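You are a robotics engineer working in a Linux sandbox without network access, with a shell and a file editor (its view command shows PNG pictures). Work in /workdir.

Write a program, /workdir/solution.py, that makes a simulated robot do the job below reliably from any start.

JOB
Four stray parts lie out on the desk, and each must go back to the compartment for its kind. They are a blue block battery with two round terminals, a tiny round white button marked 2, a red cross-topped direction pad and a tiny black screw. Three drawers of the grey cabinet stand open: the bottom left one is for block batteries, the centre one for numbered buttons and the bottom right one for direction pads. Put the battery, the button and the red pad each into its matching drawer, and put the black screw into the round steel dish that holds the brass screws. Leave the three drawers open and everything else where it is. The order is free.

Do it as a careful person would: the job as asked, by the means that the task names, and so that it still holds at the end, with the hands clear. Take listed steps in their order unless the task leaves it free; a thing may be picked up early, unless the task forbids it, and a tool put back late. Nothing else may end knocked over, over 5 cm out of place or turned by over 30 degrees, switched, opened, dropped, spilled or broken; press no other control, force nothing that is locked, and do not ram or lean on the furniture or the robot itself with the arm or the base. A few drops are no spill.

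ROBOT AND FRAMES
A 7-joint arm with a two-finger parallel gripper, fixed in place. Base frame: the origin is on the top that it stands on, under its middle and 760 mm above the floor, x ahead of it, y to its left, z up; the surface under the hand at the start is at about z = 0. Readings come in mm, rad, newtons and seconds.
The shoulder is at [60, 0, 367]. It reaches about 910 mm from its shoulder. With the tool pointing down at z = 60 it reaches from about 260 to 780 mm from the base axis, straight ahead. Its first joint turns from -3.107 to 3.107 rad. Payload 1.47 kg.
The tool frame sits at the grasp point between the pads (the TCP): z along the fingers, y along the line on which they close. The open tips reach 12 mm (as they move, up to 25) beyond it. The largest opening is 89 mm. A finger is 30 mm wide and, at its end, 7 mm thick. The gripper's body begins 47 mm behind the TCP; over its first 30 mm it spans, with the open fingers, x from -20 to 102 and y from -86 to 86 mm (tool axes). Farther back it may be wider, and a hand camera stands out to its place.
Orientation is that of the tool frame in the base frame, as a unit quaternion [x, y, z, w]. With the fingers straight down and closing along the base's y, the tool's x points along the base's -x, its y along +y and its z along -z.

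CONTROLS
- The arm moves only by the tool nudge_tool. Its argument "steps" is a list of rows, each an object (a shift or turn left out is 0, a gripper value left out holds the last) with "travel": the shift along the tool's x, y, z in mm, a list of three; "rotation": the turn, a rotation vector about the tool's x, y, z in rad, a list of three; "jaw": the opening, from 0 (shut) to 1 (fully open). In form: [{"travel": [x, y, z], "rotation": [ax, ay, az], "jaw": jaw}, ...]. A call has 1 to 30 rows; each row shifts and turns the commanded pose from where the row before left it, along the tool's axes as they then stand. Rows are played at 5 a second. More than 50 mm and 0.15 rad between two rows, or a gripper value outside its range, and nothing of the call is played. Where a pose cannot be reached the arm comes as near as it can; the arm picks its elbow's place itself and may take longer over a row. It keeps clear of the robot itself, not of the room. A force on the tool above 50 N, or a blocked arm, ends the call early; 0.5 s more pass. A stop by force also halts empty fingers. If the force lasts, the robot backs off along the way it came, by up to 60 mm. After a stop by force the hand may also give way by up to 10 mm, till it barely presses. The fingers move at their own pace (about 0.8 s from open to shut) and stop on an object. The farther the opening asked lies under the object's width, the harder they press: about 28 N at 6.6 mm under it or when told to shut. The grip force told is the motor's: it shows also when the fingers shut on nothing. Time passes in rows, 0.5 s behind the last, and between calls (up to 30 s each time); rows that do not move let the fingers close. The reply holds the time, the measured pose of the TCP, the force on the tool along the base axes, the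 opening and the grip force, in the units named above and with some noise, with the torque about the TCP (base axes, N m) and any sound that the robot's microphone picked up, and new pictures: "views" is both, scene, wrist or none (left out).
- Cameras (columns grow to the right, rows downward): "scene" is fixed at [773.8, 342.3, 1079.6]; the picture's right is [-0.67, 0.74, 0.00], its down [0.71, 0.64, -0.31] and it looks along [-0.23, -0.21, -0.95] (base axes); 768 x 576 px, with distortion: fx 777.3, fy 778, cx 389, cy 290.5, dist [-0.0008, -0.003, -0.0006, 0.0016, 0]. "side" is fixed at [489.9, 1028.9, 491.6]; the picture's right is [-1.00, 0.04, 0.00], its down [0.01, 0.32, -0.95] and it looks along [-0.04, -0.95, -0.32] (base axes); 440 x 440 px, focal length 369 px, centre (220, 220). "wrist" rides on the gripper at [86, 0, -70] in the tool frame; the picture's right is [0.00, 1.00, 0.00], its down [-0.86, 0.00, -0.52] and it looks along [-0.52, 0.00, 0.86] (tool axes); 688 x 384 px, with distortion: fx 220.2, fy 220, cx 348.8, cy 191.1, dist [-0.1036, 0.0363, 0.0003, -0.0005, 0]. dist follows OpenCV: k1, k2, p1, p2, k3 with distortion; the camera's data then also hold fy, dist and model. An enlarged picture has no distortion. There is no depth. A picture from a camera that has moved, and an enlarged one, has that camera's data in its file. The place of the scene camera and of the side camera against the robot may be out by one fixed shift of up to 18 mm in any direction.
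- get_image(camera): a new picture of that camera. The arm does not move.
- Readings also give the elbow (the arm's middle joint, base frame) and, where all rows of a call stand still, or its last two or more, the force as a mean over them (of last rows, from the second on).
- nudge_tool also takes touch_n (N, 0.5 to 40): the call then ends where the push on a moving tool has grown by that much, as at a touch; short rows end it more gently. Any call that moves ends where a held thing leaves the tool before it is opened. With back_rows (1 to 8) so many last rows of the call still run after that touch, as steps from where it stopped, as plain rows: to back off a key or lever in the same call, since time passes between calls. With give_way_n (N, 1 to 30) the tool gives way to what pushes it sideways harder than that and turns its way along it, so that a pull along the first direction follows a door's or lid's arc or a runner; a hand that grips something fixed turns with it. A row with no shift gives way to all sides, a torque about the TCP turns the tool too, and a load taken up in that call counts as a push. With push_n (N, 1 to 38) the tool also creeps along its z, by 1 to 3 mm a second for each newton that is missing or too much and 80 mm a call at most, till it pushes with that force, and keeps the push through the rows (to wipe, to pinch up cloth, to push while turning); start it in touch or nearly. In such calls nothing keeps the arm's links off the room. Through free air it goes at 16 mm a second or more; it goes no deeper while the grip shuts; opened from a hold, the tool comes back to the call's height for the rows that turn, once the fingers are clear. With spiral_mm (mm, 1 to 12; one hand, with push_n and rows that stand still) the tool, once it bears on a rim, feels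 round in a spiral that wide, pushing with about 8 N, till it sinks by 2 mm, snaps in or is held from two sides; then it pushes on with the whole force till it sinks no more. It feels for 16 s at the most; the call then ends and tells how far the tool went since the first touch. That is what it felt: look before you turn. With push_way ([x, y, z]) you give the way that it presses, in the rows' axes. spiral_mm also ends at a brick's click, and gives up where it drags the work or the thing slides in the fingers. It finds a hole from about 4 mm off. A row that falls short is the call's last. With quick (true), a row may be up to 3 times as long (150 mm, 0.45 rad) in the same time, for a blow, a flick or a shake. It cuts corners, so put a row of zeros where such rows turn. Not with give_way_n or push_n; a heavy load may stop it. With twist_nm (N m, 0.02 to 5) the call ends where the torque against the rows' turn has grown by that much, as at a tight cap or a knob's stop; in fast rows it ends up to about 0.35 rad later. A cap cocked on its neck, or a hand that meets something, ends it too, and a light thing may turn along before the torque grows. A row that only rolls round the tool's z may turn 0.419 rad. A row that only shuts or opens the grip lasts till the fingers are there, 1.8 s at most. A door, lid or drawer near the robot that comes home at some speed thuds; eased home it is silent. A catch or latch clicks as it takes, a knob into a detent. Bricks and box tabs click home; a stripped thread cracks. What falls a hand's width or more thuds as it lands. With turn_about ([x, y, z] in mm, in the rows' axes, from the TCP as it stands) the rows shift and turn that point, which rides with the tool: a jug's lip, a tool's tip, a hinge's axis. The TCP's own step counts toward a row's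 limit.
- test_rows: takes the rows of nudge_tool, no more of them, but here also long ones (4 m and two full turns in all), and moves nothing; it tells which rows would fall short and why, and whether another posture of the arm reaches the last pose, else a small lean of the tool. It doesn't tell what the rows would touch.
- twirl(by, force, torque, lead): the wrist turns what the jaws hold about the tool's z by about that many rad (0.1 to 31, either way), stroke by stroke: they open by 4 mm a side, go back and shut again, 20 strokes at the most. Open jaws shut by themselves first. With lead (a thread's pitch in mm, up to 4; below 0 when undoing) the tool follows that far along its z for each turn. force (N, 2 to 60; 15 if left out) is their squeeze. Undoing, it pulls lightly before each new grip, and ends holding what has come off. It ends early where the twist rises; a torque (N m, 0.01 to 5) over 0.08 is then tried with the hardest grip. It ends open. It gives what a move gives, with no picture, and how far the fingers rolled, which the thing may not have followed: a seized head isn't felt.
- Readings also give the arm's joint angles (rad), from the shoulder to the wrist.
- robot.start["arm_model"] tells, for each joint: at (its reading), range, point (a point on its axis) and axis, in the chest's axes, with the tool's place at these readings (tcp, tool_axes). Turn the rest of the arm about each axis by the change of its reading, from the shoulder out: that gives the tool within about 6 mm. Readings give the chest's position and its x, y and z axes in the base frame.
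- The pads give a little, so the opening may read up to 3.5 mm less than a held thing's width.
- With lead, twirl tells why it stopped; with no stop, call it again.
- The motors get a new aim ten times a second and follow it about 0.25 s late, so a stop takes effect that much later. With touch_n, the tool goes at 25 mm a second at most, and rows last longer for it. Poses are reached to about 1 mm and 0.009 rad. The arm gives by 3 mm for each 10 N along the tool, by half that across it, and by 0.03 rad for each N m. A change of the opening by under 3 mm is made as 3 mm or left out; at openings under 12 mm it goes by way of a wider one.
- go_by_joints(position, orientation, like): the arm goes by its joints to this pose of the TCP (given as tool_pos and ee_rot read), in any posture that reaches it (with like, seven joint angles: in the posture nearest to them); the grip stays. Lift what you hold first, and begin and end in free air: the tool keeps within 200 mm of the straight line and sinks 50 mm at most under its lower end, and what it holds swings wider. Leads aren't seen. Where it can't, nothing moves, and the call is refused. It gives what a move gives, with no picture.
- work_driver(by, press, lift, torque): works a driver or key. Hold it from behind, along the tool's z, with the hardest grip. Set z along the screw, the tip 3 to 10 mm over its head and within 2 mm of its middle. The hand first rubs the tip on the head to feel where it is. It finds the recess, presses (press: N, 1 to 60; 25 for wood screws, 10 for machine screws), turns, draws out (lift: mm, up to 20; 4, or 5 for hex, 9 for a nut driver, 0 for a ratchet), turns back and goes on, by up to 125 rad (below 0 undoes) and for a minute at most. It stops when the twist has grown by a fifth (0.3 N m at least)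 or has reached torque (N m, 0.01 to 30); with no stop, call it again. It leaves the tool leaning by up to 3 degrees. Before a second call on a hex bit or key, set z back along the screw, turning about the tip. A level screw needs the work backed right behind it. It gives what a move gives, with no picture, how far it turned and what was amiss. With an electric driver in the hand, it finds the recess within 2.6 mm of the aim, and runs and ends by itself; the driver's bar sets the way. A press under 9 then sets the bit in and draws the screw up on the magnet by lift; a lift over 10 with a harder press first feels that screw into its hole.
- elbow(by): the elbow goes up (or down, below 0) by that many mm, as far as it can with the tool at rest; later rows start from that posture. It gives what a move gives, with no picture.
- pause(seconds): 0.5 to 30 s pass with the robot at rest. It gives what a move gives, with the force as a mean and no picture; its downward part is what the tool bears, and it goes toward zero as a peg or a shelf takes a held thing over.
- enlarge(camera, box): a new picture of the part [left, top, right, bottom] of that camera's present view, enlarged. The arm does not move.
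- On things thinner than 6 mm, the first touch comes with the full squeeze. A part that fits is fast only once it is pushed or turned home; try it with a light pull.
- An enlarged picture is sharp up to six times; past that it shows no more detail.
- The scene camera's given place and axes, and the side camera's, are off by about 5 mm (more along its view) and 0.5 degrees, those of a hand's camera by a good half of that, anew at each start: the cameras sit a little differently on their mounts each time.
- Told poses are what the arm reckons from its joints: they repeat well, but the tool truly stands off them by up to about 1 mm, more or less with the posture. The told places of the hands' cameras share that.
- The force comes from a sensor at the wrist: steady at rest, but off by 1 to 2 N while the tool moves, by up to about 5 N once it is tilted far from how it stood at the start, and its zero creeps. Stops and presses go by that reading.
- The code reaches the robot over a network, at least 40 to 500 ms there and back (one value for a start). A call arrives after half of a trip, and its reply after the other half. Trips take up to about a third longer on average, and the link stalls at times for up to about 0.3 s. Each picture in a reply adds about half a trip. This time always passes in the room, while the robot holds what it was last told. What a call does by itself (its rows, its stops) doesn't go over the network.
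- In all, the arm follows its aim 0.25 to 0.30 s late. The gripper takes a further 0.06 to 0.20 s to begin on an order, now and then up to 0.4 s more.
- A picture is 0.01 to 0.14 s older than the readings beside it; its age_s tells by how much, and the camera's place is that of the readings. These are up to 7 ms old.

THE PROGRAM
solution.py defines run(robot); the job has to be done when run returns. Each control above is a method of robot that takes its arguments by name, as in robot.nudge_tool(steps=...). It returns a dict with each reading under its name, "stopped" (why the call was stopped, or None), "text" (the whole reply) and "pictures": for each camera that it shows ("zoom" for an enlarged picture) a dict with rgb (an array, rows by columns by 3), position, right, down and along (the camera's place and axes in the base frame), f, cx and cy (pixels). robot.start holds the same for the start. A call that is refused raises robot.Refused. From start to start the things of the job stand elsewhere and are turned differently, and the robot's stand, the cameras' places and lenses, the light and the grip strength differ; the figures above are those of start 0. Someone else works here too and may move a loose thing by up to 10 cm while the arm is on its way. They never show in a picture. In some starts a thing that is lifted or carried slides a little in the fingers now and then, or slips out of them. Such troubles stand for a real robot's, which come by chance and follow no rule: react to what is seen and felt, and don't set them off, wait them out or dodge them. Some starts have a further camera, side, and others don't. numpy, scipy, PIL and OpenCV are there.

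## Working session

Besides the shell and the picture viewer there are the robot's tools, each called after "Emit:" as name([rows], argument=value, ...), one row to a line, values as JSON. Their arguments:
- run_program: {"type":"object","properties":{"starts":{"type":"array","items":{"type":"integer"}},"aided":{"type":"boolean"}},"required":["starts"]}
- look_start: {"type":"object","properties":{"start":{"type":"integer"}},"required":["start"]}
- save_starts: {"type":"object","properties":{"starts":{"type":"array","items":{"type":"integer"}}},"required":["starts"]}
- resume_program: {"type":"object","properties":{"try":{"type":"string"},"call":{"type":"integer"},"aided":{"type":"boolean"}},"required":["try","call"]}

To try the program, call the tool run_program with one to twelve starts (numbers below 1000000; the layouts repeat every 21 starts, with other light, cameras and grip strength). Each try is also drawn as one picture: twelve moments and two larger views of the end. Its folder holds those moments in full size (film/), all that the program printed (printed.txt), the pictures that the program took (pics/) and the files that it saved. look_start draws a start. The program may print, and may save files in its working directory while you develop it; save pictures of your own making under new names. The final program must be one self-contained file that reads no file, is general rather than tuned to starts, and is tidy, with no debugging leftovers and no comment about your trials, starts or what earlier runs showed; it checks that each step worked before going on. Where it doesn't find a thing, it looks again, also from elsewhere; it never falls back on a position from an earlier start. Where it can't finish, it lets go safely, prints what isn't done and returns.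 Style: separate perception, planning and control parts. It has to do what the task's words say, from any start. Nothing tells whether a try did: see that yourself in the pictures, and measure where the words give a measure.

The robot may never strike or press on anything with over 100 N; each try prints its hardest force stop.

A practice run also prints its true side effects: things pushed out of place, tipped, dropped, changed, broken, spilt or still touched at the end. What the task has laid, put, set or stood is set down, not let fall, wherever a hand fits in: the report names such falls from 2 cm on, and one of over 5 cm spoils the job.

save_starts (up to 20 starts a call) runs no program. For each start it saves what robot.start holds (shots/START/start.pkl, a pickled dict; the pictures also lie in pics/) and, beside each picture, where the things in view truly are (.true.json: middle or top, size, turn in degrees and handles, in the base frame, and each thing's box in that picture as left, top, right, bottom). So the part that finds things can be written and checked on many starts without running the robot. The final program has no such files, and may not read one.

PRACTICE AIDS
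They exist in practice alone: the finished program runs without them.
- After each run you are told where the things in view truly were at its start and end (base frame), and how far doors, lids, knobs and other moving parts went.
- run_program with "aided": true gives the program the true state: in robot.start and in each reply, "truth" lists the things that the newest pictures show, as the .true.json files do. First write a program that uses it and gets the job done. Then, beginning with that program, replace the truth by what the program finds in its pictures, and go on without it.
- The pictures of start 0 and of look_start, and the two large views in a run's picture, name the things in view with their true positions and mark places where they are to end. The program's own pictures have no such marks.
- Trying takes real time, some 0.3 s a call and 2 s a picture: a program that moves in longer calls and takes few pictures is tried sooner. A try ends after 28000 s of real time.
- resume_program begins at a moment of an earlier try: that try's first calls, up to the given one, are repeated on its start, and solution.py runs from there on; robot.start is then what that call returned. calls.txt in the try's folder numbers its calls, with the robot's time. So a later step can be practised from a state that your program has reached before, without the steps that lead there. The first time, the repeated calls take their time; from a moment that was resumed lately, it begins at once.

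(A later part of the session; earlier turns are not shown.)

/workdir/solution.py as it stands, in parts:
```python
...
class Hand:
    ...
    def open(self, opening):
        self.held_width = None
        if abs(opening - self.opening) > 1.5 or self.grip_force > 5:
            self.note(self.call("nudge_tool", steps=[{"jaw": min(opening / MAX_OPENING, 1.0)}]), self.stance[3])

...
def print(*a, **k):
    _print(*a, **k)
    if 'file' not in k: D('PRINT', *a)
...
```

```bash
cd /workdir && cat build.sh && ./build.sh final && wc -l solution.py && awk 'length>120{print FILENAME": "FNR}' solution.py; python3 -m pyflakes solution.py 2>&1 | head; grep -n -i -E "debug|pickle|open\(|start [0-9]|trial|run [0-9]|truth|imwrite|\.save" solution.py
```

```text
#!/bin/bash
cd /workdir
if [ "$1" = final ]; then python3 -c "
print('\n\n\n'.join(open('src/'+f).read().strip('\n') for f in ('a_models.py','b_perception.py','c_planning.py','d_control.py','e_job.py')))" > solution.py
else cat src/[a-e]_*.py src/z_debug.py > solution.py; fi
python3 -c "import ast;ast.parse(open('solution.py').read())"; wc -l solution.py
2181 solution.py
2181 solution.py
python3.13: No module named pyflakes
1009:        trials = np.clip(values[:, None] + steps, low, high)
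1010:        trial_costs = cost(trials.reshape(-1, len(low))).reshape(seeds, -1)
1011:        ranks = trial_costs.argsort(1)
1012:        good = np.take_along_axis(trials - values[:, None], ranks[:, :4, None], 1)
1014:        better = trial_costs[each, ranks[:, 0]] < costs
1015:        values[better], costs[better] = trials[each, ranks[:, 0]][better], trial_costs[each, ranks[:, 0]][better]
1531:    def open(self, opening):
1942:                hand.open(grasp.opening)
1966:        hand.open(grasp.release_opening)
1988:        hand.open(grasp.opening)
2012:            self.hand.open(release.grasp.opening)
2041:            hand.open(opening)
2044:            hand.open(MAX_OPENING)
2084:            hand.open(HANDLE_OPENING)
2095:        hand.open(HANDLE_OPENING)
2119:    def bring_into_the_open(self, kind):
2145:            self.bring_into_the_open(kind)
```

```bash
cd /workdir && sed -n 1,420p solution.py
```

```text
"""Put four stray parts back: battery, button and direction pad into their drawers, screw into the dish.

Sections: models (shapes of the hand, the cabinet and the parts), perception (pictures to poses),
planning (poses to collision-free motions), control (motions to robot calls) and the job itself.
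Lengths are in mm and angles in rad, in the base frame unless a name says otherwise.

A "stance" is a tool pose as six numbers: x, y, z, azimuth of the tool's x, roll of the closing line
out of the level, and tilt about the closing line (roll = tilt = 0: fingers straight down).
"""
from contextlib import suppress
from dataclasses import dataclass, field, replace
from functools import lru_cache
from itertools import islice, product

import cv2
import numpy as np
from scipy.ndimage import map_coordinates
from scipy.optimize import least_squares, minimize
from scipy.spatial.transform import Rotation

# ======================================================================================================
# Models
# ======================================================================================================

UP = np.array([0.0, 0.0, 1.0])
CORNER_SIGNS = np.array(list(product((-1.0, 1.0), repeat=3)))

MAX_OPENING = 88.9
# The edges of a finger that the hand's camera sees against the desk, as (x, out from the pad, on from the tip).
FINGER_OUTLINE = [[(13.8, 8.6, -11), (13.8, 8.6, -3.5)], [(14.7, 7, -1.5), (14.7, 2.5, -1.5)],
                  [(10, 0, -2.4), (-10, 0, -2.4)], [(-13.8, 0, -8), (-13.8, 0, -36)]]
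DRAWER_PITCH, ROW_PITCH = 116.0, 77.0
DRAWER_HALF, DRAWER_WALL = 54.0, 3.0
DRAWER_FRONT, CABINET_FRONT = 75.0, -45.0
DRAWER_BOTTOM, DRAWER_FLOOR, DRAWER_RIM = 8.0, 12.0, 76.0
HANDLE_HALF, HANDLE_DEPTH, HANDLE_HEIGHT = 32.5, 16.0, 47.0
LABEL_HEIGHT = 26.0
CABINET_HALF, CABINET_TOP = 181.0, 238.0
DISH_RADIUS, DISH_RIM, DISH_FLOOR, DISH_FLOOR_RADIUS = 49.5, 24.0, 14.5, 40.0
DISH_SIZE = (2 * DISH_RADIUS, 2 * DISH_RADIUS, DISH_RIM)
# The robot's round foot, the plate on it and the arm's column.
STAND = np.array([[[-112.0, -112.0, 0.0], [112.0, 112.0, 68.0]],
                  [[-280.0, -228.0, 68.0], [142.0, 228.0, 102.0]],
                  [[-25.0, -85.0, 102.0], [135.0, 85.0, 440.0]]])

# (column, row) of each part's drawer; columns count to the right as one faces the cabinet.
DRAWER_OF = {"battery": (-1, 0), "button": (0, 1), "pad": (1, 0)}
CENTRE_DRAWER = DRAWER_OF["button"]
# Length, width and height of each part as it normally rests; the battery's is without its terminals.
PART_SIZE = {"battery": (26.0, 17.5, 45.0), "button": (10.0, 10.0, 10.0),
             "pad": (25.0, 25.0, 8.0), "screw": (7.5, 4.0, 4.0)}
# How far over the desk the fingertips stay when they take a part; the button's flange passes under them.
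TIP_HEIGHT = {"battery": 2.0, "button": 2.5, "pad": 1.0, "screw": 0.0}


class Trouble(Exception):
    """A step did not work; the message says what was noticed."""


class Dropped(Trouble):
    """The held part has left the fingers."""


class FellShort(Trouble):
    """The arm could not take on a stance from the posture that it was in."""


def unit(vector):
    return vector / np.maximum(np.linalg.norm(vector, axis=-1, keepdims=True), 1e-9)


def wrap(angle):
    return (angle + np.pi) % (2 * np.pi) - np.pi


def heading(azimuth):
    return np.stack([np.cos(azimuth), np.sin(azimuth), np.zeros_like(azimuth)], axis=-1)


def yaw_matrix(yaw):
    return Rotation.from_rotvec([0.0, 0.0, yaw]).as_matrix()


def attitude(stance):
    """Rotation matrices of one or many stances."""
    return Rotation.from_euler("ZXY", stance[..., 3:] + [0.0, np.pi, 0.0]).as_matrix()


def to_stance(position, axes):
    return np.r_[position, np.arctan2(axes[0, 1], -axes[1, 1]), -np.arcsin(np.clip(axes[2, 1], -1, 1)),
                 np.arctan2(axes[2, 0], -axes[2, 2])]


def shifted(stance, shift):
    moved = np.array(stance, float)
    moved[..., :3] += shift
    return moved


def box(x, y, z):
    """An axis-aligned box as [lowest corner, highest corner]."""
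    return np.sort(np.array([x, y, z], float).T, axis=0)


def box_corners(boxes):
    return boxes.mean(-2)[..., None, :] + CORNER_SIGNS * np.diff(boxes, axis=-2) / 2


def box_edge_points(boxes, spacing):
    points = []
    for corners in box_corners(boxes):
        for i, bit in product(range(8), (1, 2, 4)):
            if not i & bit:
                count = int(np.linalg.norm(corners[i + bit] - corners[i]) / spacing) + 2
                points.append(np.linspace(corners[i], corners[i + bit], count))
    return np.unique(np.concatenate(points).round(1), axis=0)


def fingertip(opening):
    """How far the fingertips reach beyond the TCP: they swing on a 55 mm linkage."""
    return np.sqrt(55.0 ** 2 - (opening / 2 - 9.0) ** 2) - 29.9


def hand_boxes(opening):
    """The hand in the tool frame: fingertips, fingers, linkage, body, camera and wrist."""
    half, tip = opening / 2, fingertip(opening)
    finger = [(15.5, half, half + 7.5, 11, 0), (16, half, half + 15, 43, 8), (16, half - 2, half + 23, 50, 43),
              (16, half - 4, half + 31, 72, 50), (7.5, half + 20, half + 42, 80, 57),
              (7.5, 40, min(half + 52, 86), 95, 63)]
    boxes = [box((-x, x), (side * y0, side * y1), (tip - back, tip - front))
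             for x, y0, y1, back, front in finger for side in (-1, 1)]
    boxes += [box((-26, 29), (-52, 52), (-75, -45)), box((-31, 34), (-52, 52), (-110, -75)),
              box((-39, 39), (-50, 50), (-150, -110)), box((-58, -30), (-22, 22), (-123, -82)),
              box((73, 111), (-16, 16), (-104, -67)), box((34, 75), (-6, 6), (-131, -94)),
              box((-42, 42), (-42, 42), (-295, -150))]
    return np.array(boxes)


@dataclass
class Lens:
    """Place and axes (right, down, along) of the hand's camera in the tool frame."""
    position: np.ndarray
    axes: np.ndarray


@dataclass
class Part:
    """A loose part resting on a level surface; its length lies along yaw."""
    kind: str
    centre: np.ndarray
    yaw: float
    size: tuple
    quality: float = 1.0

    @property
    def floor(self):
        return self.centre[2] - self.size[2] / 2

    @property
    def is_round(self):
        return self.size[0] == self.size[1]

    @property
    def is_toppled(self):
        return self.size != PART_SIZE[self.kind]

    @property
    def radius(self):
        return self.size[0] / 2 if self.is_round else np.hypot(*self.size[:2]) / 2

    def lies_like(self, other):
        """Whether two measurements of a part agree well enough for one grasp to serve both."""
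        turned = 0.0 if self.is_round else abs(wrap(2 * (self.yaw - other.yaw))) / 2
        apart = np.linalg.norm(self.centre - other.centre)
        return self.size == other.size and apart < (8.0 if turned < 0.25 else 5.0)

    def corners(self):
        return self.centre + (CORNER_SIGNS * self.size / 2) @ yaw_matrix(self.yaw).T


@dataclass
class Cabinet:
    """The drawer cabinet. Its frame lies on the desk under the open centre drawer, x out of the front."""
    origin: np.ndarray
    yaw: float
    pushed_in: dict = field(default_factory=dict)

    @property
    def axes(self):
        return yaw_matrix(self.yaw)

    @property
    def outward(self):
        return heading(self.yaw)

    def to_base(self, local):
        return np.asarray(local, float) @ self.axes.T + self.origin

    def to_local(self, point):
        return (np.asarray(point, float) - self.origin) @ self.axes

    def with_push(self, drawer, distance):
        """The cabinet with one of its open drawers slid in so far."""
        return replace(self, pushed_in={**self.pushed_in, drawer: distance})

    def front(self, drawer):
        if drawer not in DRAWER_OF.values():
            return CABINET_FRONT
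        return DRAWER_FRONT - self.pushed_in.get(drawer, 0.0)

    def overhangs(self, point):
        """Whether a place on the desk lies under the centre drawer or close before it."""
        x, y, _ = self.to_local(point)
        return x < self.front(CENTRE_DRAWER) + HANDLE_DEPTH + 8 and abs(y) < DRAWER_PITCH - DRAWER_HALF

    def drawer_under(self, point):
        """The open drawer that a point lies in or over, if any."""
        x, y, z = self.to_local(point)
        for drawer in DRAWER_OF.values():
            if x < self.front(drawer) + 30 and abs(y - drawer[0] * DRAWER_PITCH) < DRAWER_HALF:
                return drawer if z > drawer[1] * ROW_PITCH + DRAWER_FLOOR else None
        return None

    def inside(self, drawer):
        """The part of an open drawer's inside that stands out of the cabinet, in the cabinet's frame."""
        y, z, half = drawer[0] * DRAWER_PITCH, drawer[1] * ROW_PITCH, DRAWER_HALF - DRAWER_WALL
        return box((CABINET_FRONT, self.front(drawer) - DRAWER_WALL), (y - half, y + half),
                   (z + DRAWER_FLOOR, z + DRAWER_RIM))

    def boxes(self, hollow=None, held=None):
        """Solid boxes in the cabinet's frame; the drawer `hollow` is given by its walls, `held` lacks its handle."""
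        boxes = [box((-215, CABINET_FRONT), (-CABINET_HALF, CABINET_HALF), (0, CABINET_TOP))]
        for drawer in product((-1, 0, 1), (0, 1, 2)):
            y, z, front = drawer[0] * DRAWER_PITCH, drawer[1] * ROW_PITCH, self.front(drawer)
            width, height = (y - DRAWER_HALF, y + DRAWER_HALF), (z + DRAWER_BOTTOM, z + DRAWER_RIM)
            if drawer != held:
                boxes.append(box((front, front + HANDLE_DEPTH), (y - HANDLE_HALF, y + HANDLE_HALF),
                                 (z + HANDLE_HEIGHT - 5, z + HANDLE_HEIGHT + 4)))
            if drawer == hollow:
                boxes.append(box((front - DRAWER_WALL, front), width, height))
                boxes += [box((CABINET_FRONT, front), (edge, edge - side * DRAWER_WALL), height)
                          for side, edge in zip((-1, 1), width)]
            elif drawer in DRAWER_OF.values():
                boxes.append(box((CABINET_FRONT, front), width, height))
        return np.array(boxes)

    @staticmethod
    def keep_out():
        """Room left to the wall with what stands along it, and to the shelf over the cabinet."""
        return np.array([box((-900, -90), (-2000, 2000), (0, 1500)), box((-900, 15), (-2000, 2000), (560, 1500))])


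class ArmModel:
    """The arm's reach, from the joint axes that the robot reports."""

    def __init__(self, start):
        model = start["arm_model"]
        chest, chest_axes = np.array(start["chest position"]), np.array(start["chest axes"])
        _, self.shoulder, _, elbow, _, wrist, _ = np.array(model["point"]) @ chest_axes + chest
        self.upper_arm, self.forearm = np.linalg.norm(elbow - self.shoulder), np.linalg.norm(wrist - elbow)
        to_wrist = np.array(model["tool_axes"]) @ np.subtract(model["point"][5], model["tcp"])
        self.wrist_back, self.wrist_aside = -to_wrist[2], np.hypot(*to_wrist[:2])

    def elbow(self, wrist):
        """Where the elbow stands when it is upright over the line from the shoulder to the wrist."""
        offset = wrist - self.shoulder
        span = np.linalg.norm(offset, axis=-1, keepdims=True)
        raised = (self.upper_arm ** 2 + span ** 2 - self.forearm ** 2) / (2 * self.upper_arm * span)
        pitch = np.arcsin(offset[..., 2:] / span) + np.arccos(np.clip(raised, -1, 1))
        return self.shoulder + self.upper_arm * (unit(offset * [1, 1, 0]) * np.cos(pitch) + UP * np.sin(pitch))

    def wrist(self, stances):
        """Where the wrist joint would be, and how far the last joint would be turned from its middle."""
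        axes = attitude(stances)
        along = axes[..., 2]
        wrist = behind = stances[..., :3] - self.wrist_back * along
        for _ in range(2):
            inward = self.elbow(wrist) - behind
            aside = unit(inward - along * (inward * along).sum(-1, keepdims=True))
            wrist = behind + self.wrist_aside * aside
        return wrist, np.arccos(np.clip(-(aside * axes[..., 0]).sum(-1), -1, 1))

    def slack(self, stances):
        """How far stances lie within the arm's reach: 30 is at ease, and below zero is out of it.

        A steeply tilted hand may bend the wrist down or to either side, but not up: there it would turn over.
        """
        wrist, twist = self.wrist(stances)
        offset = wrist - self.shoulder
        outer = self.upper_arm + self.forearm - 4 - np.linalg.norm(offset, axis=-1)
        inner = (np.linalg.norm(offset[..., :2], axis=-1) - 145) / 4
        across = unit(np.cross(UP, offset))
        sideways, downward = ((attitude(stances)[..., 2] * way).sum(-1)
                              for way in (across, np.cross(across, unit(wrist - self.elbow(wrist)))))
        bend = downward + 0.7 * np.abs(sideways) - 0.15 + 3 * np.maximum(0.4 - np.abs(stances[..., 5]), 0)
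        return np.min([outer, inner, 30 * (2.8 - twist), 100 * bend], axis=0)


# ======================================================================================================
# Perception
# ======================================================================================================

class View:
    """A picture with its camera. For the hand's camera, `tool` is the TCP, its axes and the opening."""

    def __init__(self, picture, tool=None, mount_error=np.zeros(3)):
        self.rgb = picture["rgb"]
        self.axes = np.array([picture["right"], picture["down"], picture["along"]], float).T
        self.told_position = np.array(picture["position"], float)
        self.focal = np.array([picture["f"], picture.get("fy") or picture["f"]], float)
        self.centre = np.array([picture["cx"], picture["cy"]], float)
        self.distortion = picture.get("dist")
        self.tool = tool
        self.mount_error = mount_error

    @property
    def position(self):
        return self.told_position + (0.0 if self.tool is None else self.tool[1] @ self.mount_error)

    @property
    def size(self):
        return np.array(self.rgb.shape[1::-1])

    def project(self, points):
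        """Pixels of points; those behind or far beside the camera come out far outside the picture."""
        local = (np.asarray(points, float) - self.position) @ self.axes
        flat = local[..., :2] / np.maximum(local[..., 2:], 1e-3)
        square = np.minimum((flat ** 2).sum(-1, keepdims=True), 9.0)
        if self.distortion is not None:
            flat = flat * (1 + self.distortion[0] * square + self.distortion[1] * square ** 2)
        return np.where(local[..., 2:] > 1.0, np.clip(flat * self.focal + self.centre, -1e4, 1e4), -1e4)

    def on_level(self, pixels, height):
        """Where the rays of pixels of an undistorted picture meet a level plane."""
        rays = self.rays(pixels)
        return self.position + rays * (height - self.position[2]) / np.minimum(rays[..., 2:], -1e-3)

    def mm_per_pixel(self, points):
        return (np.asarray(points) - self.position) @ self.axes[:, 2] / self.focal[0]

    def sample(self, image, points, border=0.0):
        """Values of an image of this view at a grid of points."""
        pixels = self.project(points).astype(np.float32)
        return cv2.remap(image, pixels[..., 0], pixels[..., 1], cv2.INTER_LINEAR, borderValue=(border,) * 3)

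    def logs(self, blur=0.8, white=1.0, black=10):
        """Logarithms of the three colours, whose differences depend little on the amount of light."""
        return np.log(cv2.GaussianBlur((self.rgb / white).astype(np.float32), (0, 0), blur) + black)

    def rays(self, pixels):
        """Directions through pixels of an undistorted picture, scaled to unit depth."""
        flat = (np.asarray(pixels, float) - self.centre) / self.focal
        return np.concatenate([flat, np.ones_like(flat[..., :1])], axis=-1) @ self.axes.T

    def outline(self, corner_sets):
        """Mask of the pixels that convex bodies cover."""
        mask = np.zeros(self.rgb.shape[:2], np.uint8)
        for corners in corner_sets:
            ahead = corners[(corners - self.position) @ self.axes[:, 2] > 5]
            if len(ahead) >= 3:
                cv2.fillConvexPoly(mask, cv2.convexHull((self.project(ahead) * 8).astype(np.int32)), 1, shift=3)
        return mask > 0

    def hand_mask(self):
        if self.tool is None:
            return np.zeros(self.rgb.shape[:2], bool)
        tcp, axes, opening = self.tool
        boxes = hand_boxes(opening)[:13] + np.array([[-2.0], [2.0]])
        return self.outline(box_corners(boxes) @ axes.T + tcp)

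    def sees(self, points, cabinet=None, hollow=None):
        """Which points lie in the picture and are hidden neither by the hand nor by the cabinet."""
        pixels = self.project(points).round().astype(int)
        seen = ((pixels >= 2) & (pixels < self.size - 2)).all(-1)
        pixels = np.clip(pixels, 0, self.size - 1)
        seen &= ~self.hand_mask()[pixels[..., 1], pixels[..., 0]]
        if cabinet is not None:
            seen &= ~sight_blocked(cabinet.to_local(self.position), cabinet.to_local(points),
                                   cabinet.boxes(hollow) + np.array([[0.8], [-0.8]]))
        return seen


def sight_blocked(eyes, points, boxes):
    """Whether the lines from eyes to points pass through any of the axis-aligned boxes."""
    inverse = 1 / np.where(np.abs(points - eyes) < 1e-6, 1e-6, points - eyes)
    blocked = np.zeros(inverse.shape[:-1], bool)
    for low, high in boxes:
        first, second = (low - eyes) * inverse, (high - eyes) * inverse
        enter, leave = np.minimum(first, second).max(-1), np.maximum(first, second).min(-1)
        blocked |= (enter < leave) & (enter < 1) & (leave > 0)
    return blocked


class Raster:
    """A square grid on a level plane; rows run along y and columns along x."""

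    def __init__(self, centre, half_width, cell):
        self.cell = cell
        self.count = int(2 * half_width / cell) + 1
        self.corner = np.asarray(centre, float)[:2] - half_width

    def points(self, height):
        x, y = np.meshgrid(*(start + self.cell * np.arange(self.count) for start in self.corner))
        return np.stack([x, y, np.full_like(x, height)], axis=-1)

    def index(self, points):
        cells = np.clip(((points[..., :2] - self.corner) / self.cell + 0.5).astype(int), 0, self.count - 1)
        return cells[..., 1], cells[..., 0]


def disc(radius):
    size = 2 * max(int(round(radius)), 0) + 1
    return cv2.getStructuringElement(cv2.MORPH_ELLIPSE, (size, size))


def morph(mask, operation, radius):
    return cv2.morphologyEx(mask.astype(np.uint8), operation, disc(radius)) > 0


def local_background(logs, pixels):
```

```bash
cd /workdir && cp solution.py final_candidate2.py && python3 - <<'E'
import ast,re,collections
src=open('solution.py').read()
t=ast.parse(src)
defs=[]
for n in ast.walk(t):
    if isinstance(n,(ast.FunctionDef,ast.ClassDef)): defs.append(n.name)
for n in t.body:
    if isinstance(n,ast.Assign):
        for x in n.targets:
            for y in ast.walk(x):
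                if isinstance(y,ast.Name): defs.append(y.id)
    if isinstance(n,(ast.Import,ast.ImportFrom)):
        for a in n.names: defs.append(a.asname or a.name)
words=collections.Counter(re.findall(r'[A-Za-z_][A-Za-z_0-9]*',src))
print('unused', [d for d in set(defs) if words[d]<2])
# unused locals / args
for f in ast.walk(t):
    if isinstance(f,ast.FunctionDef):
        st={x.id for x in ast.walk(f) if isinstance(x,ast.Name) and isinstance(x.ctx,ast.Store)}|{a.arg for a in f.args.args}
        ld={x.id for x in ast.walk(f) if isinstance(x,ast.Name) and isinstance(x.ctx,ast.Load)}
        u=st-ld-{'_','self'}
        if u: print(f.name,u)
E
grep -n "print(" solution.py; sed -n 1780,2181p solution.py
```

```text
unused []
add {'filled'}
forget {'filled'}
1766:                print(f"could not look everywhere: {trouble}")
1816:                        print(f"could not look everywhere: {trouble}")
1873:                        print(f"could not look everywhere: {trouble}")
2028:            print(f"{kind}: {trouble}")
2094:            print(f"drawer: {trouble}")
2117:                        print(f"drawer: {trouble}")
2144:            print(f"{kind}: it cannot be carried straight from where it lies")
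2164:                        print(f"{kind}: put away")
2167:                    print(f"{kind}: {trouble}")
2178:        print(f"stopped: {trouble}")
2181:    print("not done: " + ", ".join(undone) if undone else "all four parts are put away")
    def best_match(self, view, expected, place, least_quality=0.5):
        """The likeliest part of the expected kind in a picture; what lies in the dish is not a stray."""
        for part in find_parts(view, expected.kind, self.white, self.cabinet, expected.centre):
            in_dish = place.name == "dish" and np.linalg.norm((part.centre - place.centre)[:2]) < DISH_RADIUS
            if part.quality > least_quality and not in_dish:
                return part
        return None

    def inspect(self, sighting, place):
        """Look closely at a sighting, or around it if nothing lies there; gives the part or None."""
        for _ in range(2):
            foot, eye = sighting.centre * [1, 1, 0], sighting.centre + 190 * UP
            if self.cabinet.overhangs(foot):
                eye = self.cabinet.to_base([230, self.cabinet.to_local(foot)[1] / 2, 150])
            frame = square(foot, 25 + 1.5 * sighting.radius, sighting.size[2])
            view = self.look_at(square(foot, sighting.radius, sighting.size[2]), eye, frame=frame)
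            found = self.best_match(view, sighting, place)
            if found is not None:
                return found
            sighting = self.best_match(self.look(square(foot, 125.0)), sighting, place, 0.6)
            if sighting is None:
                break
        return None

    def locate(self, kind, place):
        """The stray part of a kind, freshly measured from close by."""
        refuted = []
        for _ in self.searches(kind):
            while self.sightings[kind]:
                sighting = self.sightings[kind][0]
                if all(np.linalg.norm(sighting.centre - spot) > 12 for spot in refuted):
                    refuted.append(sighting.centre)
                    self.last_seen.setdefault(kind, sighting.centre)
                    try:
                        part = self.inspect(sighting, place)
                    except Trouble as trouble:
                        print(f"could not look everywhere: {trouble}")
                        part = None
                    if part is not None:
                        self.sightings[kind][0], self.last_seen[kind] = part, part.centre
                        return part
                self.sightings[kind].pop(0)
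        raise Trouble("it was not found")

    def note_push(self, view, drawer):
        push = measure_push(view, self.cabinet, drawer)
        self.cabinet = self.cabinet.with_push(drawer, push if push > AJAR / 2 else 0.0)
        self.unchecked_drawers.discard(drawer)

    def look_into(self, drawer):
        """Look into a drawer from above and note how far it stands open; gives the snapshot."""
        low, high = self.cabinet.with_push(drawer, 0.0).inside(drawer)
        corners = box_corners(np.array([low + [20, 8, 0], high - [8, 8, 0]]))
        targets = self.cabinet.to_base(corners[corners[:, 2] < low[2] + 1])
        eye = self.cabinet.to_base([30, (low[1] + high[1]) / 2, low[2] + 250])
        frame = self.cabinet.to_base(box_corners(np.array([low - [0, 12, 0], high + [26, 12, 0]])))
        view = self.look_at(targets, eye, hollow=drawer, frame=frame)
        self.note_push(view, drawer)
        return Snapshot(view, self.hand.stance, frame)

    def examine_drawer(self, kind):
        """Look into a part's drawer; gives it as a place."""
        snapshot = self.look_into(DRAWER_OF[kind])
        self.refit_cabinet(snapshot.view)
        return drawer_place(snapshot, self.cabinet, kind)

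    def inspect_dish(self, guess):
        """Look closely at what may be the dish with the brass screws, or around it; gives it as a place or None."""
        for _ in range(2):
            frame = square(guess, DISH_RADIUS + 22)
            view = self.look_at(square(guess, DISH_FLOOR_RADIUS - 4), guess + 210 * UP, frame=frame)
            quality, centre = measure_dish(view, self.cabinet, guess, 25.0)
            if quality > 0.5 and np.linalg.norm(centre - guess) < 20 and brass_area(view, self.white, centre) > 12:
                self.dish_sightings.insert(0, (np.inf, centre))
                return dish_place(Snapshot(view, self.hand.stance, frame), centre)
            nearby = find_dishes(self.look(square(guess, 160.0)), self.cabinet, guess, 220.0)
            if not nearby:
                break
            guess = nearby[0][1]
        return None

    def examine_dish(self):
        """Find the dish and look into it; gives it as a place."""
        refuted = []
        for _ in self.searches("dish"):
            while self.dish_sightings:
                _, guess = self.dish_sightings.pop(0)
                if all(np.linalg.norm(guess - spot) > 25 for spot in refuted):
                    refuted.append(guess)
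                    self.last_seen.setdefault("dish", guess)
                    try:
                        place = self.inspect_dish(guess)
                    except Trouble as trouble:
                        print(f"could not look everywhere: {trouble}")
                        place = None
                    if place is not None:
                        return place
        raise Trouble("the dish was not found")

    # ---- Handling parts ------------------------------------------------------------------------------

    def plan_carries(self, release, place):
        """Routes that take a part from where it lies to its release; into the dish they lead straight down."""
        grasp, headroom = release.grasp, DISH_HEADROOM * (place.name == "dish")
        room = self.room(grasp.part, [(place.centre, DISH_RADIUS + 12)] if headroom else [], place.drawer)
        room = replace(room, clutter=(*room.clutter, place.contents))
        goal = shifted(release.stance, headroom * UP)
        routes = plan_routes(room, grasp.stance, goal, grasp.release_opening, grasp.load)
        return [route.with_descent(headroom) if headroom else route for route in islice(routes, 2)]

    def release_choices(self, part, place):
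        """Lists of ways to set a part down, the most careful first; the others only once it has been laid out."""
        room, grasps = self.room(), plan_grasps(self.room(part), part, self.failed_grasps[part.kind])
        choosy = place.name == "drawer" and part.kind not in self.laid_out
        for lean in LEANS[part.kind][:1 if choosy else None]:
            releases = plan_releases(room, place, grasps, lean)
            if place.name == "dish":
                releases.sort(key=lambda release: release.cost + 40 * hidden_share(
                    self.hand.lens, shifted(release.stance, DISH_HEADROOM * UP), place.centre))
            yield [release for release in releases if release.hang < LOW_RELEASE or not choosy][:8]

    def plan_transfer(self, part, place):
        """A release, the route to hover over its grasp and the route that carries the part; None if out of reach."""
        if self.hand.is_contorted:
            self.straighten()
        for releases in self.release_choices(part, place):
            for ceiling, release in product((LOW_CARRY, np.inf), releases):
                grasp = release.grasp
                carries = [route for route in self.plan_carries(release, place)
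                           if route.stances[:, 2].max() < release.stance[2] + ceiling]
                if carries:
                    self.line_up(grasp.stance)
                    approaches = plan_routes(self.room(), self.hand.stance, grasp.hover, grasp.opening)
                    for approach, carry in product(islice(approaches, 2), carries):
                        if self.hand.can_follow(approach.stances, carry.stances):
                            return release, approach, carry
        return None

    def look_again(self, part, place):
        """From the hover: the part as it lies now, or None if it has gone."""
        view = self.look(square(part.centre * [1, 1, 0], 18 + 1.5 * part.radius, part.size[2]))
        if view.sees(part.corners(), self.cabinet).mean() < 0.6:
            return part
        return self.best_match(view, part, place, 0.3)

    def close_in(self, grasp, shift):
        """From the hover, feel the way down to a part and grip it; a screw is taken with the tips on the desk."""
        hand, on_desk = self.hand, TIP_HEIGHT[grasp.part.kind] == 0
        goal = hand.aligned(shifted(grasp.stance, shift))[0]
        hover, along = hand.stance, attitude(goal)[:, 2]
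        try:
            if hand.move(shifted(goal, -7 * along), CAUTIOUS, touch=4.0):
                raise Trouble("the fingers met something on the way down")
            touched = hand.move(shifted(goal, 3.0 * on_desk * along), CREEPING, touch=2.5)
            if (touched and hand.stance[2] > goal[2] + 2.5) or (on_desk and not touched):
                raise Trouble("the fingers did not get down beside it")
            if on_desk:
                hand.move(shifted(hand.stance, -DESK_PRELOAD * UP), CREEPING)
            hand.grip(grasp.width if grasp.square else min(grasp.part.size), grasp.width)
        except Trouble:
            self.failed_grasps[grasp.part.kind].append(grasp.stance)
            if hand.grip_force > 5:
                hand.open(grasp.opening)
            hand.move(hover, GENTLE)
            raise

    def carry(self, release, route, place):
        """Take the held part along a route and set it down; if that fails, bring it back to where it lay."""
        hand, grasp = self.hand, release.grasp
        way_out, way_in = np.split(hand.aligned(route.stances), [len(route.way_out)])
        way_out[:, :3] += hand.stance[:3] - way_out[0, :3]
        trail = [hand.stance]
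        try:
            for goal in (*way_out[1:], way_in[0]):
                hand.move(goal, GENTLE)
                trail.append(goal)
            if place.name == "dish" and hidden_share(hand.lens, hand.stance, place.centre) < 0.6:
                self.confirm_dish(place)
            self.lower(release, way_in, trail)
        except Dropped:
            hand.retrace(trail[len(way_out):])
            raise
        except Trouble:
            self.failed_grasps[grasp.part.kind].append(grasp.stance)
            self.set_back(grasp, trail)
            raise
        hand.open(grasp.release_opening)
        hand.retrace(trail[len(way_out):])

    def lower(self, release, way_in, trail):
        """Feel along the way in and on down as far as the hand fits, adding the stances passed to `trail`."""
        hand, end = self.hand, way_in[-1]
        for goal in way_in[1:]:
            if hand.move(goal, CAUTIOUS, touch=3.5):
                aside, above = np.linalg.norm((hand.stance - end)[:2]), hand.stance[2] - end[2]
                if aside > 8 or release.drop + above > LONGEST_DROP:
                    raise Trouble("the hand met something on the way in")
                return
            trail.append(goal)
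        touched = hand.move(shifted(end, -release.sink * UP), CREEPING, touch=2.5)
        if touched and hand.stance[2] > end[2] - release.height + 4:
            hand.move(shifted(hand.stance, 2.0 * UP), CREEPING)

    def set_back(self, grasp, trail):
        """Go back along a trail and let go where it began."""
        hand = self.hand
        hand.retrace(trail[1:])
        hand.move(trail[0], CAUTIOUS, touch=3.0)
        hand.open(grasp.opening)
        hand.move(shifted(hand.stance, -HOVER * attitude(hand.stance)[:, 2]), GENTLE)

    def confirm_dish(self, place):
        """From over the dish, make sure that it is still there, and keep the picture to compare with afterwards."""
        frame = place.snapshots[0].frame
        view = self.look(frame)
        quality, centre = measure_dish(view, self.cabinet, place.centre, 20.0)
        if quality < 0.28 or np.linalg.norm((centre - place.centre)[:2]) > 9:
            raise Trouble("the dish is not where it was")
        place.snapshots.insert(0, Snapshot(view, self.hand.stance, frame))

    def transfer(self, kind, place):
        """Find a part and take it to a place; tells whether a way was found to do so.

        The fingers go down only where two pictures agree that the part lies.
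        """
        earlier = None
        for _ in range(4):
            part = self.locate(kind, place)
            plan = self.plan_transfer(part, place)
            if plan is None:
                return False
            release, approach, route = plan
            self.hand.open(release.grasp.opening)
            self.hand.follow(approach.stances)
            seen = self.look_again(part, place)
            witness = next((other for other in (seen, earlier) if other is not None and other.lies_like(part)), None)
            if witness is not None:
                break
            earlier = part
            self.free_hand()
        else:
            raise Trouble("it never lay where it had just been seen")
        self.close_in(release.grasp, (witness.centre - part.centre) / 2)
        self.desk.forget(part)
        try:
            self.carry(release, route, place)
            centre = release.grasp.load.posed(release.stance)[0]
        except Dropped as trouble:
            print(f"{kind}: {trouble}")
            centre = release.grasp.load.posed(self.hand.stance)[0]
        self.last_seen[kind], self.sightings[kind] = centre, []
        if place.name == "desk":
            self.sightings[kind] = [replace(part, centre=np.r_[centre[:2], part.centre[2]])]
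        return True

    def free_hand(self):
        """Lower whatever is still held until it touches, get out into the open and spread the fingers."""
        hand = self.hand
        if hand.held_width is not None:
            opening, hand.held_width = hand.opening + 8, None
            hand.move(np.r_[hand.stance[:2], 20.0, hand.stance[3:]], CAUTIOUS, touch=3.0)
            hand.open(opening)
        if hand.opening < MAX_OPENING - 5:
            self.rise()
            hand.open(MAX_OPENING)

    def retake(self, before, place):
        """Take a snapshot of a place again, from the same stance or else from near it."""
        hand = self.hand
        if np.linalg.norm(hand.stance[:3] - before.stance[:3]) > 3:
            self.free_hand()
            room = self.room(hollow=place.drawer)
            nearby = plan_looks(room, hand.lens, before.stance, place.centre[None], before.view.position, hand.opening)
            self.travel([before.stance, *nearby], room)
        view = self.look(before.frame)
        if place.drawer is not None:
            self.note_push(view, place.drawer)
        return view

    def has_arrived(self, kind, place):
        """Look into a place again, for a part that was not there before."""
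        least_area = 0.3 * PART_SIZE[kind][0] * PART_SIZE[kind][1]
        return any(newcomer_area(place, before.view, self.retake(before, place), kind) > least_area
                   for before in place.snapshots)

    # ---- A part under the centre drawer --------------------------------------------------------------

    def handle_grips(self, drawer, pushed_in):
        """Ways to hold a drawer's handle. If things beside it seem to be in the way, a slanting view tells more."""
        mirror = np.array([1, drawer[0], 1])
        beside = box_corners(box((40, 180), (180, 260), (0, 100))) * mirror
        for eye in ((230, 40, 210), (320, 220, 200), (200, 400, 230)):
            if not plan_handle_grips(self.room(), drawer, pushed_in):
                with suppress(Trouble):
                    self.look_at(self.cabinet.to_base(beside), self.cabinet.to_base(eye * mirror))
        return plan_handle_grips(self.room(), drawer, pushed_in)

    def slide_drawer(self, drawer, pushed_in):
        """Slide a drawer by its handle until it is pushed in so far, and look where it ended."""
        hand, outward, before = self.hand, self.cabinet.outward, self.cabinet.pushed_in.get(drawer, 0.0)
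        self.free_hand()
        goals = [shifted(grip, HANDLE_APPROACH * outward) for grip in self.handle_grips(drawer, pushed_in)]
        if goals:
            self.line_up(goals[0])
            hand.open(HANDLE_OPENING)
        if not self.go_to_any(goals, self.room()):
            raise Trouble("no clear way leads to a drawer's handle")
        self.unchecked_drawers.add(drawer)
        self.cabinet = self.cabinet.with_push(drawer, min(before, pushed_in))
        try:
            hand.move(shifted(hand.stance, -HANDLE_APPROACH * outward), CAUTIOUS, touch=3.0)
            hand.grip(2 * HANDLE_HALF, 2 * HANDLE_HALF, give_way_n=4.0)
            hand.move(shifted(hand.stance, (before - pushed_in) * outward), CAUTIOUS, give_way_n=6.0)
        except Trouble as trouble:
            print(f"drawer: {trouble}")
        hand.open(HANDLE_OPENING)
        with suppress(FellShort):
            hand.move(shifted(hand.stance, (HANDLE_APPROACH + max(pushed_in - before, 0.0)) * outward), GENTLE)
        self.free_hand()
        self.look_into(drawer)

    def drawers_ajar(self):
        """The drawers that should stand open but are slid in, the lower ones first."""
        return sorted((drawer for drawer, push in self.cabinet.pushed_in.items() if push > AJAR),
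                      key=lambda drawer: drawer[1])

    def reopen_drawers(self):
        """Pull out the drawers that are slid in, after a look at any that has not been seen since it was handled."""
        for drawer in list(self.unchecked_drawers):
            with suppress(Trouble):
                self.look_into(drawer)
        for drawer in self.drawers_ajar():
            for _ in range(3):
                if drawer in self.drawers_ajar():
                    try:
                        self.slide_drawer(drawer, 0.0)
                    except Trouble as trouble:
                        print(f"drawer: {trouble}")

    def bring_into_the_open(self, kind):
        """Move a part that is hard to get at onto the bare desk, sliding drawers out of the way if need be."""
        part = self.sightings[kind][0]
        place = open_place(self.room(part).clutter[0], self.cabinet, self.arm.shoulder)
        self.laid_out.add(kind)
        if self.transfer(kind, place) or not self.cabinet.overhangs(part.centre):
            return
        neighbour = (1 if self.cabinet.to_local(part.centre)[1] > 0 else -1, 0)
        try:
            for drawer in (CENTRE_DRAWER, neighbour):
                self.slide_drawer(drawer, DEEPEST_PUSH)
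                if self.transfer(kind, place):
                    return
        finally:
            self.reopen_drawers()

    # ---- The whole job -------------------------------------------------------------------------------

    def put_away(self, kind):
        """One attempt at a part; tells whether it now lies in its place."""
        self.free_hand()
        place = self.examine_drawer(kind) if kind in DRAWER_OF else self.examine_dish()
        if place.drawer in self.drawers_ajar():
            raise Trouble("its drawer is not fully open")
        if not self.transfer(kind, place):
            print(f"{kind}: it cannot be carried straight from where it lies")
            self.bring_into_the_open(kind)
            return False
        return self.has_arrived(kind, place)

    def recover(self):
        """After a trouble: free the hand, straighten the arm and leave the drawers as they should be."""
        for step in (self.free_hand, self.straighten, self.reopen_drawers):
            with suppress(*SETBACKS):
                step()

    def do(self):
        self.find_cabinet()
        self.cabinet_views = list(self.survey(NEAR_PATCHES + ["nook"], 380.0)) or self.cabinet_views
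        self.cabinet, _ = fit_cabinet(self.cabinet_views, self.cabinet)
        for kind in list(self.left):
            for _ in range(ATTEMPTS):
                try:
                    if self.put_away(kind):
                        self.left.remove(kind)
                        print(f"{kind}: put away")
                        break
                except SETBACKS as trouble:
                    print(f"{kind}: {trouble}")
                    self.recover()
        self.free_hand()
        self.reopen_drawers()


def run(robot):
    job = Job(robot)
    try:
        job.do()
    except SETBACKS as trouble:
        print(f"stopped: {trouble}")
    ajar = job.unchecked_drawers or (job.cabinet and job.drawers_ajar())
    undone = job.left + ["a drawer may not be fully open"] * bool(ajar)
    print("not done: " + ", ".join(undone) if undone else "all four parts are put away")
```

```bash
cd /workdir && grep -n -B8 -A6 "filled" solution.py | sed -n 1,90p
```

```text
697-    scale = float(view.mm_per_pixel(spot))
698-    step = max(int(0.5 / scale), 1)
699-    low = np.maximum(pixels.min(0) - int(25 / scale), 0)
700-    high = np.minimum(pixels.max(0) + int(25 / scale), view.size)
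701-    rows, columns = np.mgrid[low[1]:high[1]:step, low[0]:high[0]:step]
702-    in_front = view.position + view.rays(np.stack([columns, rows], axis=-1)) * (scale * view.focal[0] - 25)
703-    visible = region[rows, columns] | view.sees(in_front, cabinet)
704-
705:    def filled(outline):
706-        hull = cv2.convexHull(((outline - low) / step * 16).astype(np.int32))
707-        return (cv2.fillConvexPoly(np.zeros(rows.shape, np.uint8), hull, 1, shift=4) > 0) & visible
708-
709-    def block(values, size):
710-        return Part("battery", np.r_[values[:2], size[2] / 2], values[2] / 15, size)
711-
712-    def mismatch(values, size):
713-        part = block(values, size)
714-        corners, facing = view.project(part.corners()), unit(view.position - part.centre) @ yaw_matrix(part.yaw)
715:        whole, plain = filled(corners), filled(corners[(CORNER_SIGNS * facing > 0.4).any(1)])
716-        return ((blob & ~whole).sum() + 0.25 * (whole & ~blob).sum() + 0.75 * (plain & ~blob).sum()) / blob.sum()
717-
718:    blob, fits = filled(pixels), []
719-    length, width, height = PART_SIZE["battery"]
720-    rests = {(length, width, height): 0.0, (height, length, width): 0.06, (height, width, length): 0.08}
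721-    for size, doubt in rests.items():
722-        x, y, _ = view.on_level(np.argwhere(blob).mean(0)[::-1] * step + low, size[2] / 2)
723-        starts = sorted((np.array([x, y, 15 * yaw]) for yaw in np.arange(0, np.pi, np.pi / 12)),
724-                        key=lambda values: mismatch(values, size))
--
799-    return ((warmth > np.median(warmth) + 0.25) & (hue < 0.1)).sum() * 0.25
800-
801-
802-def floor_things(view, raster, height, usable):
803-    """Mask of what lies on a plain floor: whatever differs from its surroundings in light or colour."""
804-    logs = view.sample(view.logs(1.0), raster.points(height), border=3.0)
805-    _, nearest = cv2.distanceTransformWithLabels((~usable).astype(np.uint8), cv2.DIST_L2, 3,
806-                                                 labelType=cv2.DIST_LABEL_PIXEL)
807:    filled = logs[usable][nearest - 1] if usable.any() else logs
808:    contrast = filled - local_background(filled, 45 / raster.cell)
809:    tint = np.diff(filled, axis=-1)
810-    coloured = np.linalg.norm(tint - np.median(tint[usable], axis=0), axis=-1) > 0.25
811-    things = ((np.abs(contrast.mean(-1)) > 0.2) | coloured) & usable
812-    return morph(morph(things, cv2.MORPH_CLOSE, 2 / raster.cell), cv2.MORPH_OPEN, 1 / raster.cell)
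813-
814-
815-def blue_things(view, raster, height, usable):
--
837-class DeskMap:
838-    """The room that things on the desk may fill: whatever a picture shows bare desk through is empty."""
839-    LEVELS = (2.0, 14.0, 28.0, 50.0, 80.0, 100.0)
840-
841-    def __init__(self, cabinet, white):
842-        self.raster, self.white = Raster(cabinet.to_base([260, 180, 0]), 640, 3.0), white
843-        x, y, _ = np.moveaxis(cabinet.to_local(self.raster.points(0.0)), -1, 0)
844-        at_cabinet = (x < DRAWER_FRONT + HANDLE_DEPTH + 4) & (np.abs(y) < CABINET_HALF + 4)
845:        self.filled = [~at_cabinet for _ in self.LEVELS[1:]]
846-
847-    def add(self, view):
848-        bare = morph(wood_mask(view, self.white) & ~view.hand_mask(), cv2.MORPH_OPEN, 2).astype(np.float32)
849:        for height, filled in zip(self.LEVELS, self.filled):
850:            filled &= view.sample(bare, self.raster.points(height)) < 0.9
851-
852-    def forget(self, part):
853-        """Clear the room of a part that has been taken away."""
854-        distance = np.linalg.norm(self.raster.points(0.0)[..., :2] - part.centre[:2], axis=-1)
855:        for filled in self.filled:
856:            filled &= distance > part.radius + 3
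857-
858-    def clutter(self, parts=(), without=()):
859-        """The map as obstacles, with known parts added and with discs, as (centre, radius), left out."""
860-        grid, layers = self.raster.points(0.0), []
861-
862-        def around(centre, radius):
863-            return np.linalg.norm(grid[..., :2] - centre[:2], axis=-1) < radius
864-
865-        support = ~np.any([np.zeros(grid.shape[:2], bool)] + [around(*spot) for spot in without], axis=0)
866:        for top, filled in zip(self.LEVELS[1:], self.filled):
867:            layers.append((top, morph(filled & support, cv2.MORPH_OPEN, 1)))
868-            support = morph(layers[-1][1], cv2.MORPH_DILATE, 1)
869-        layers += [(part.size[2] + 4, around(part.centre, part.radius + 1)) for part in parts]
870-        return Clutter(self.raster, layers)
871-
872-
873-@dataclass
```

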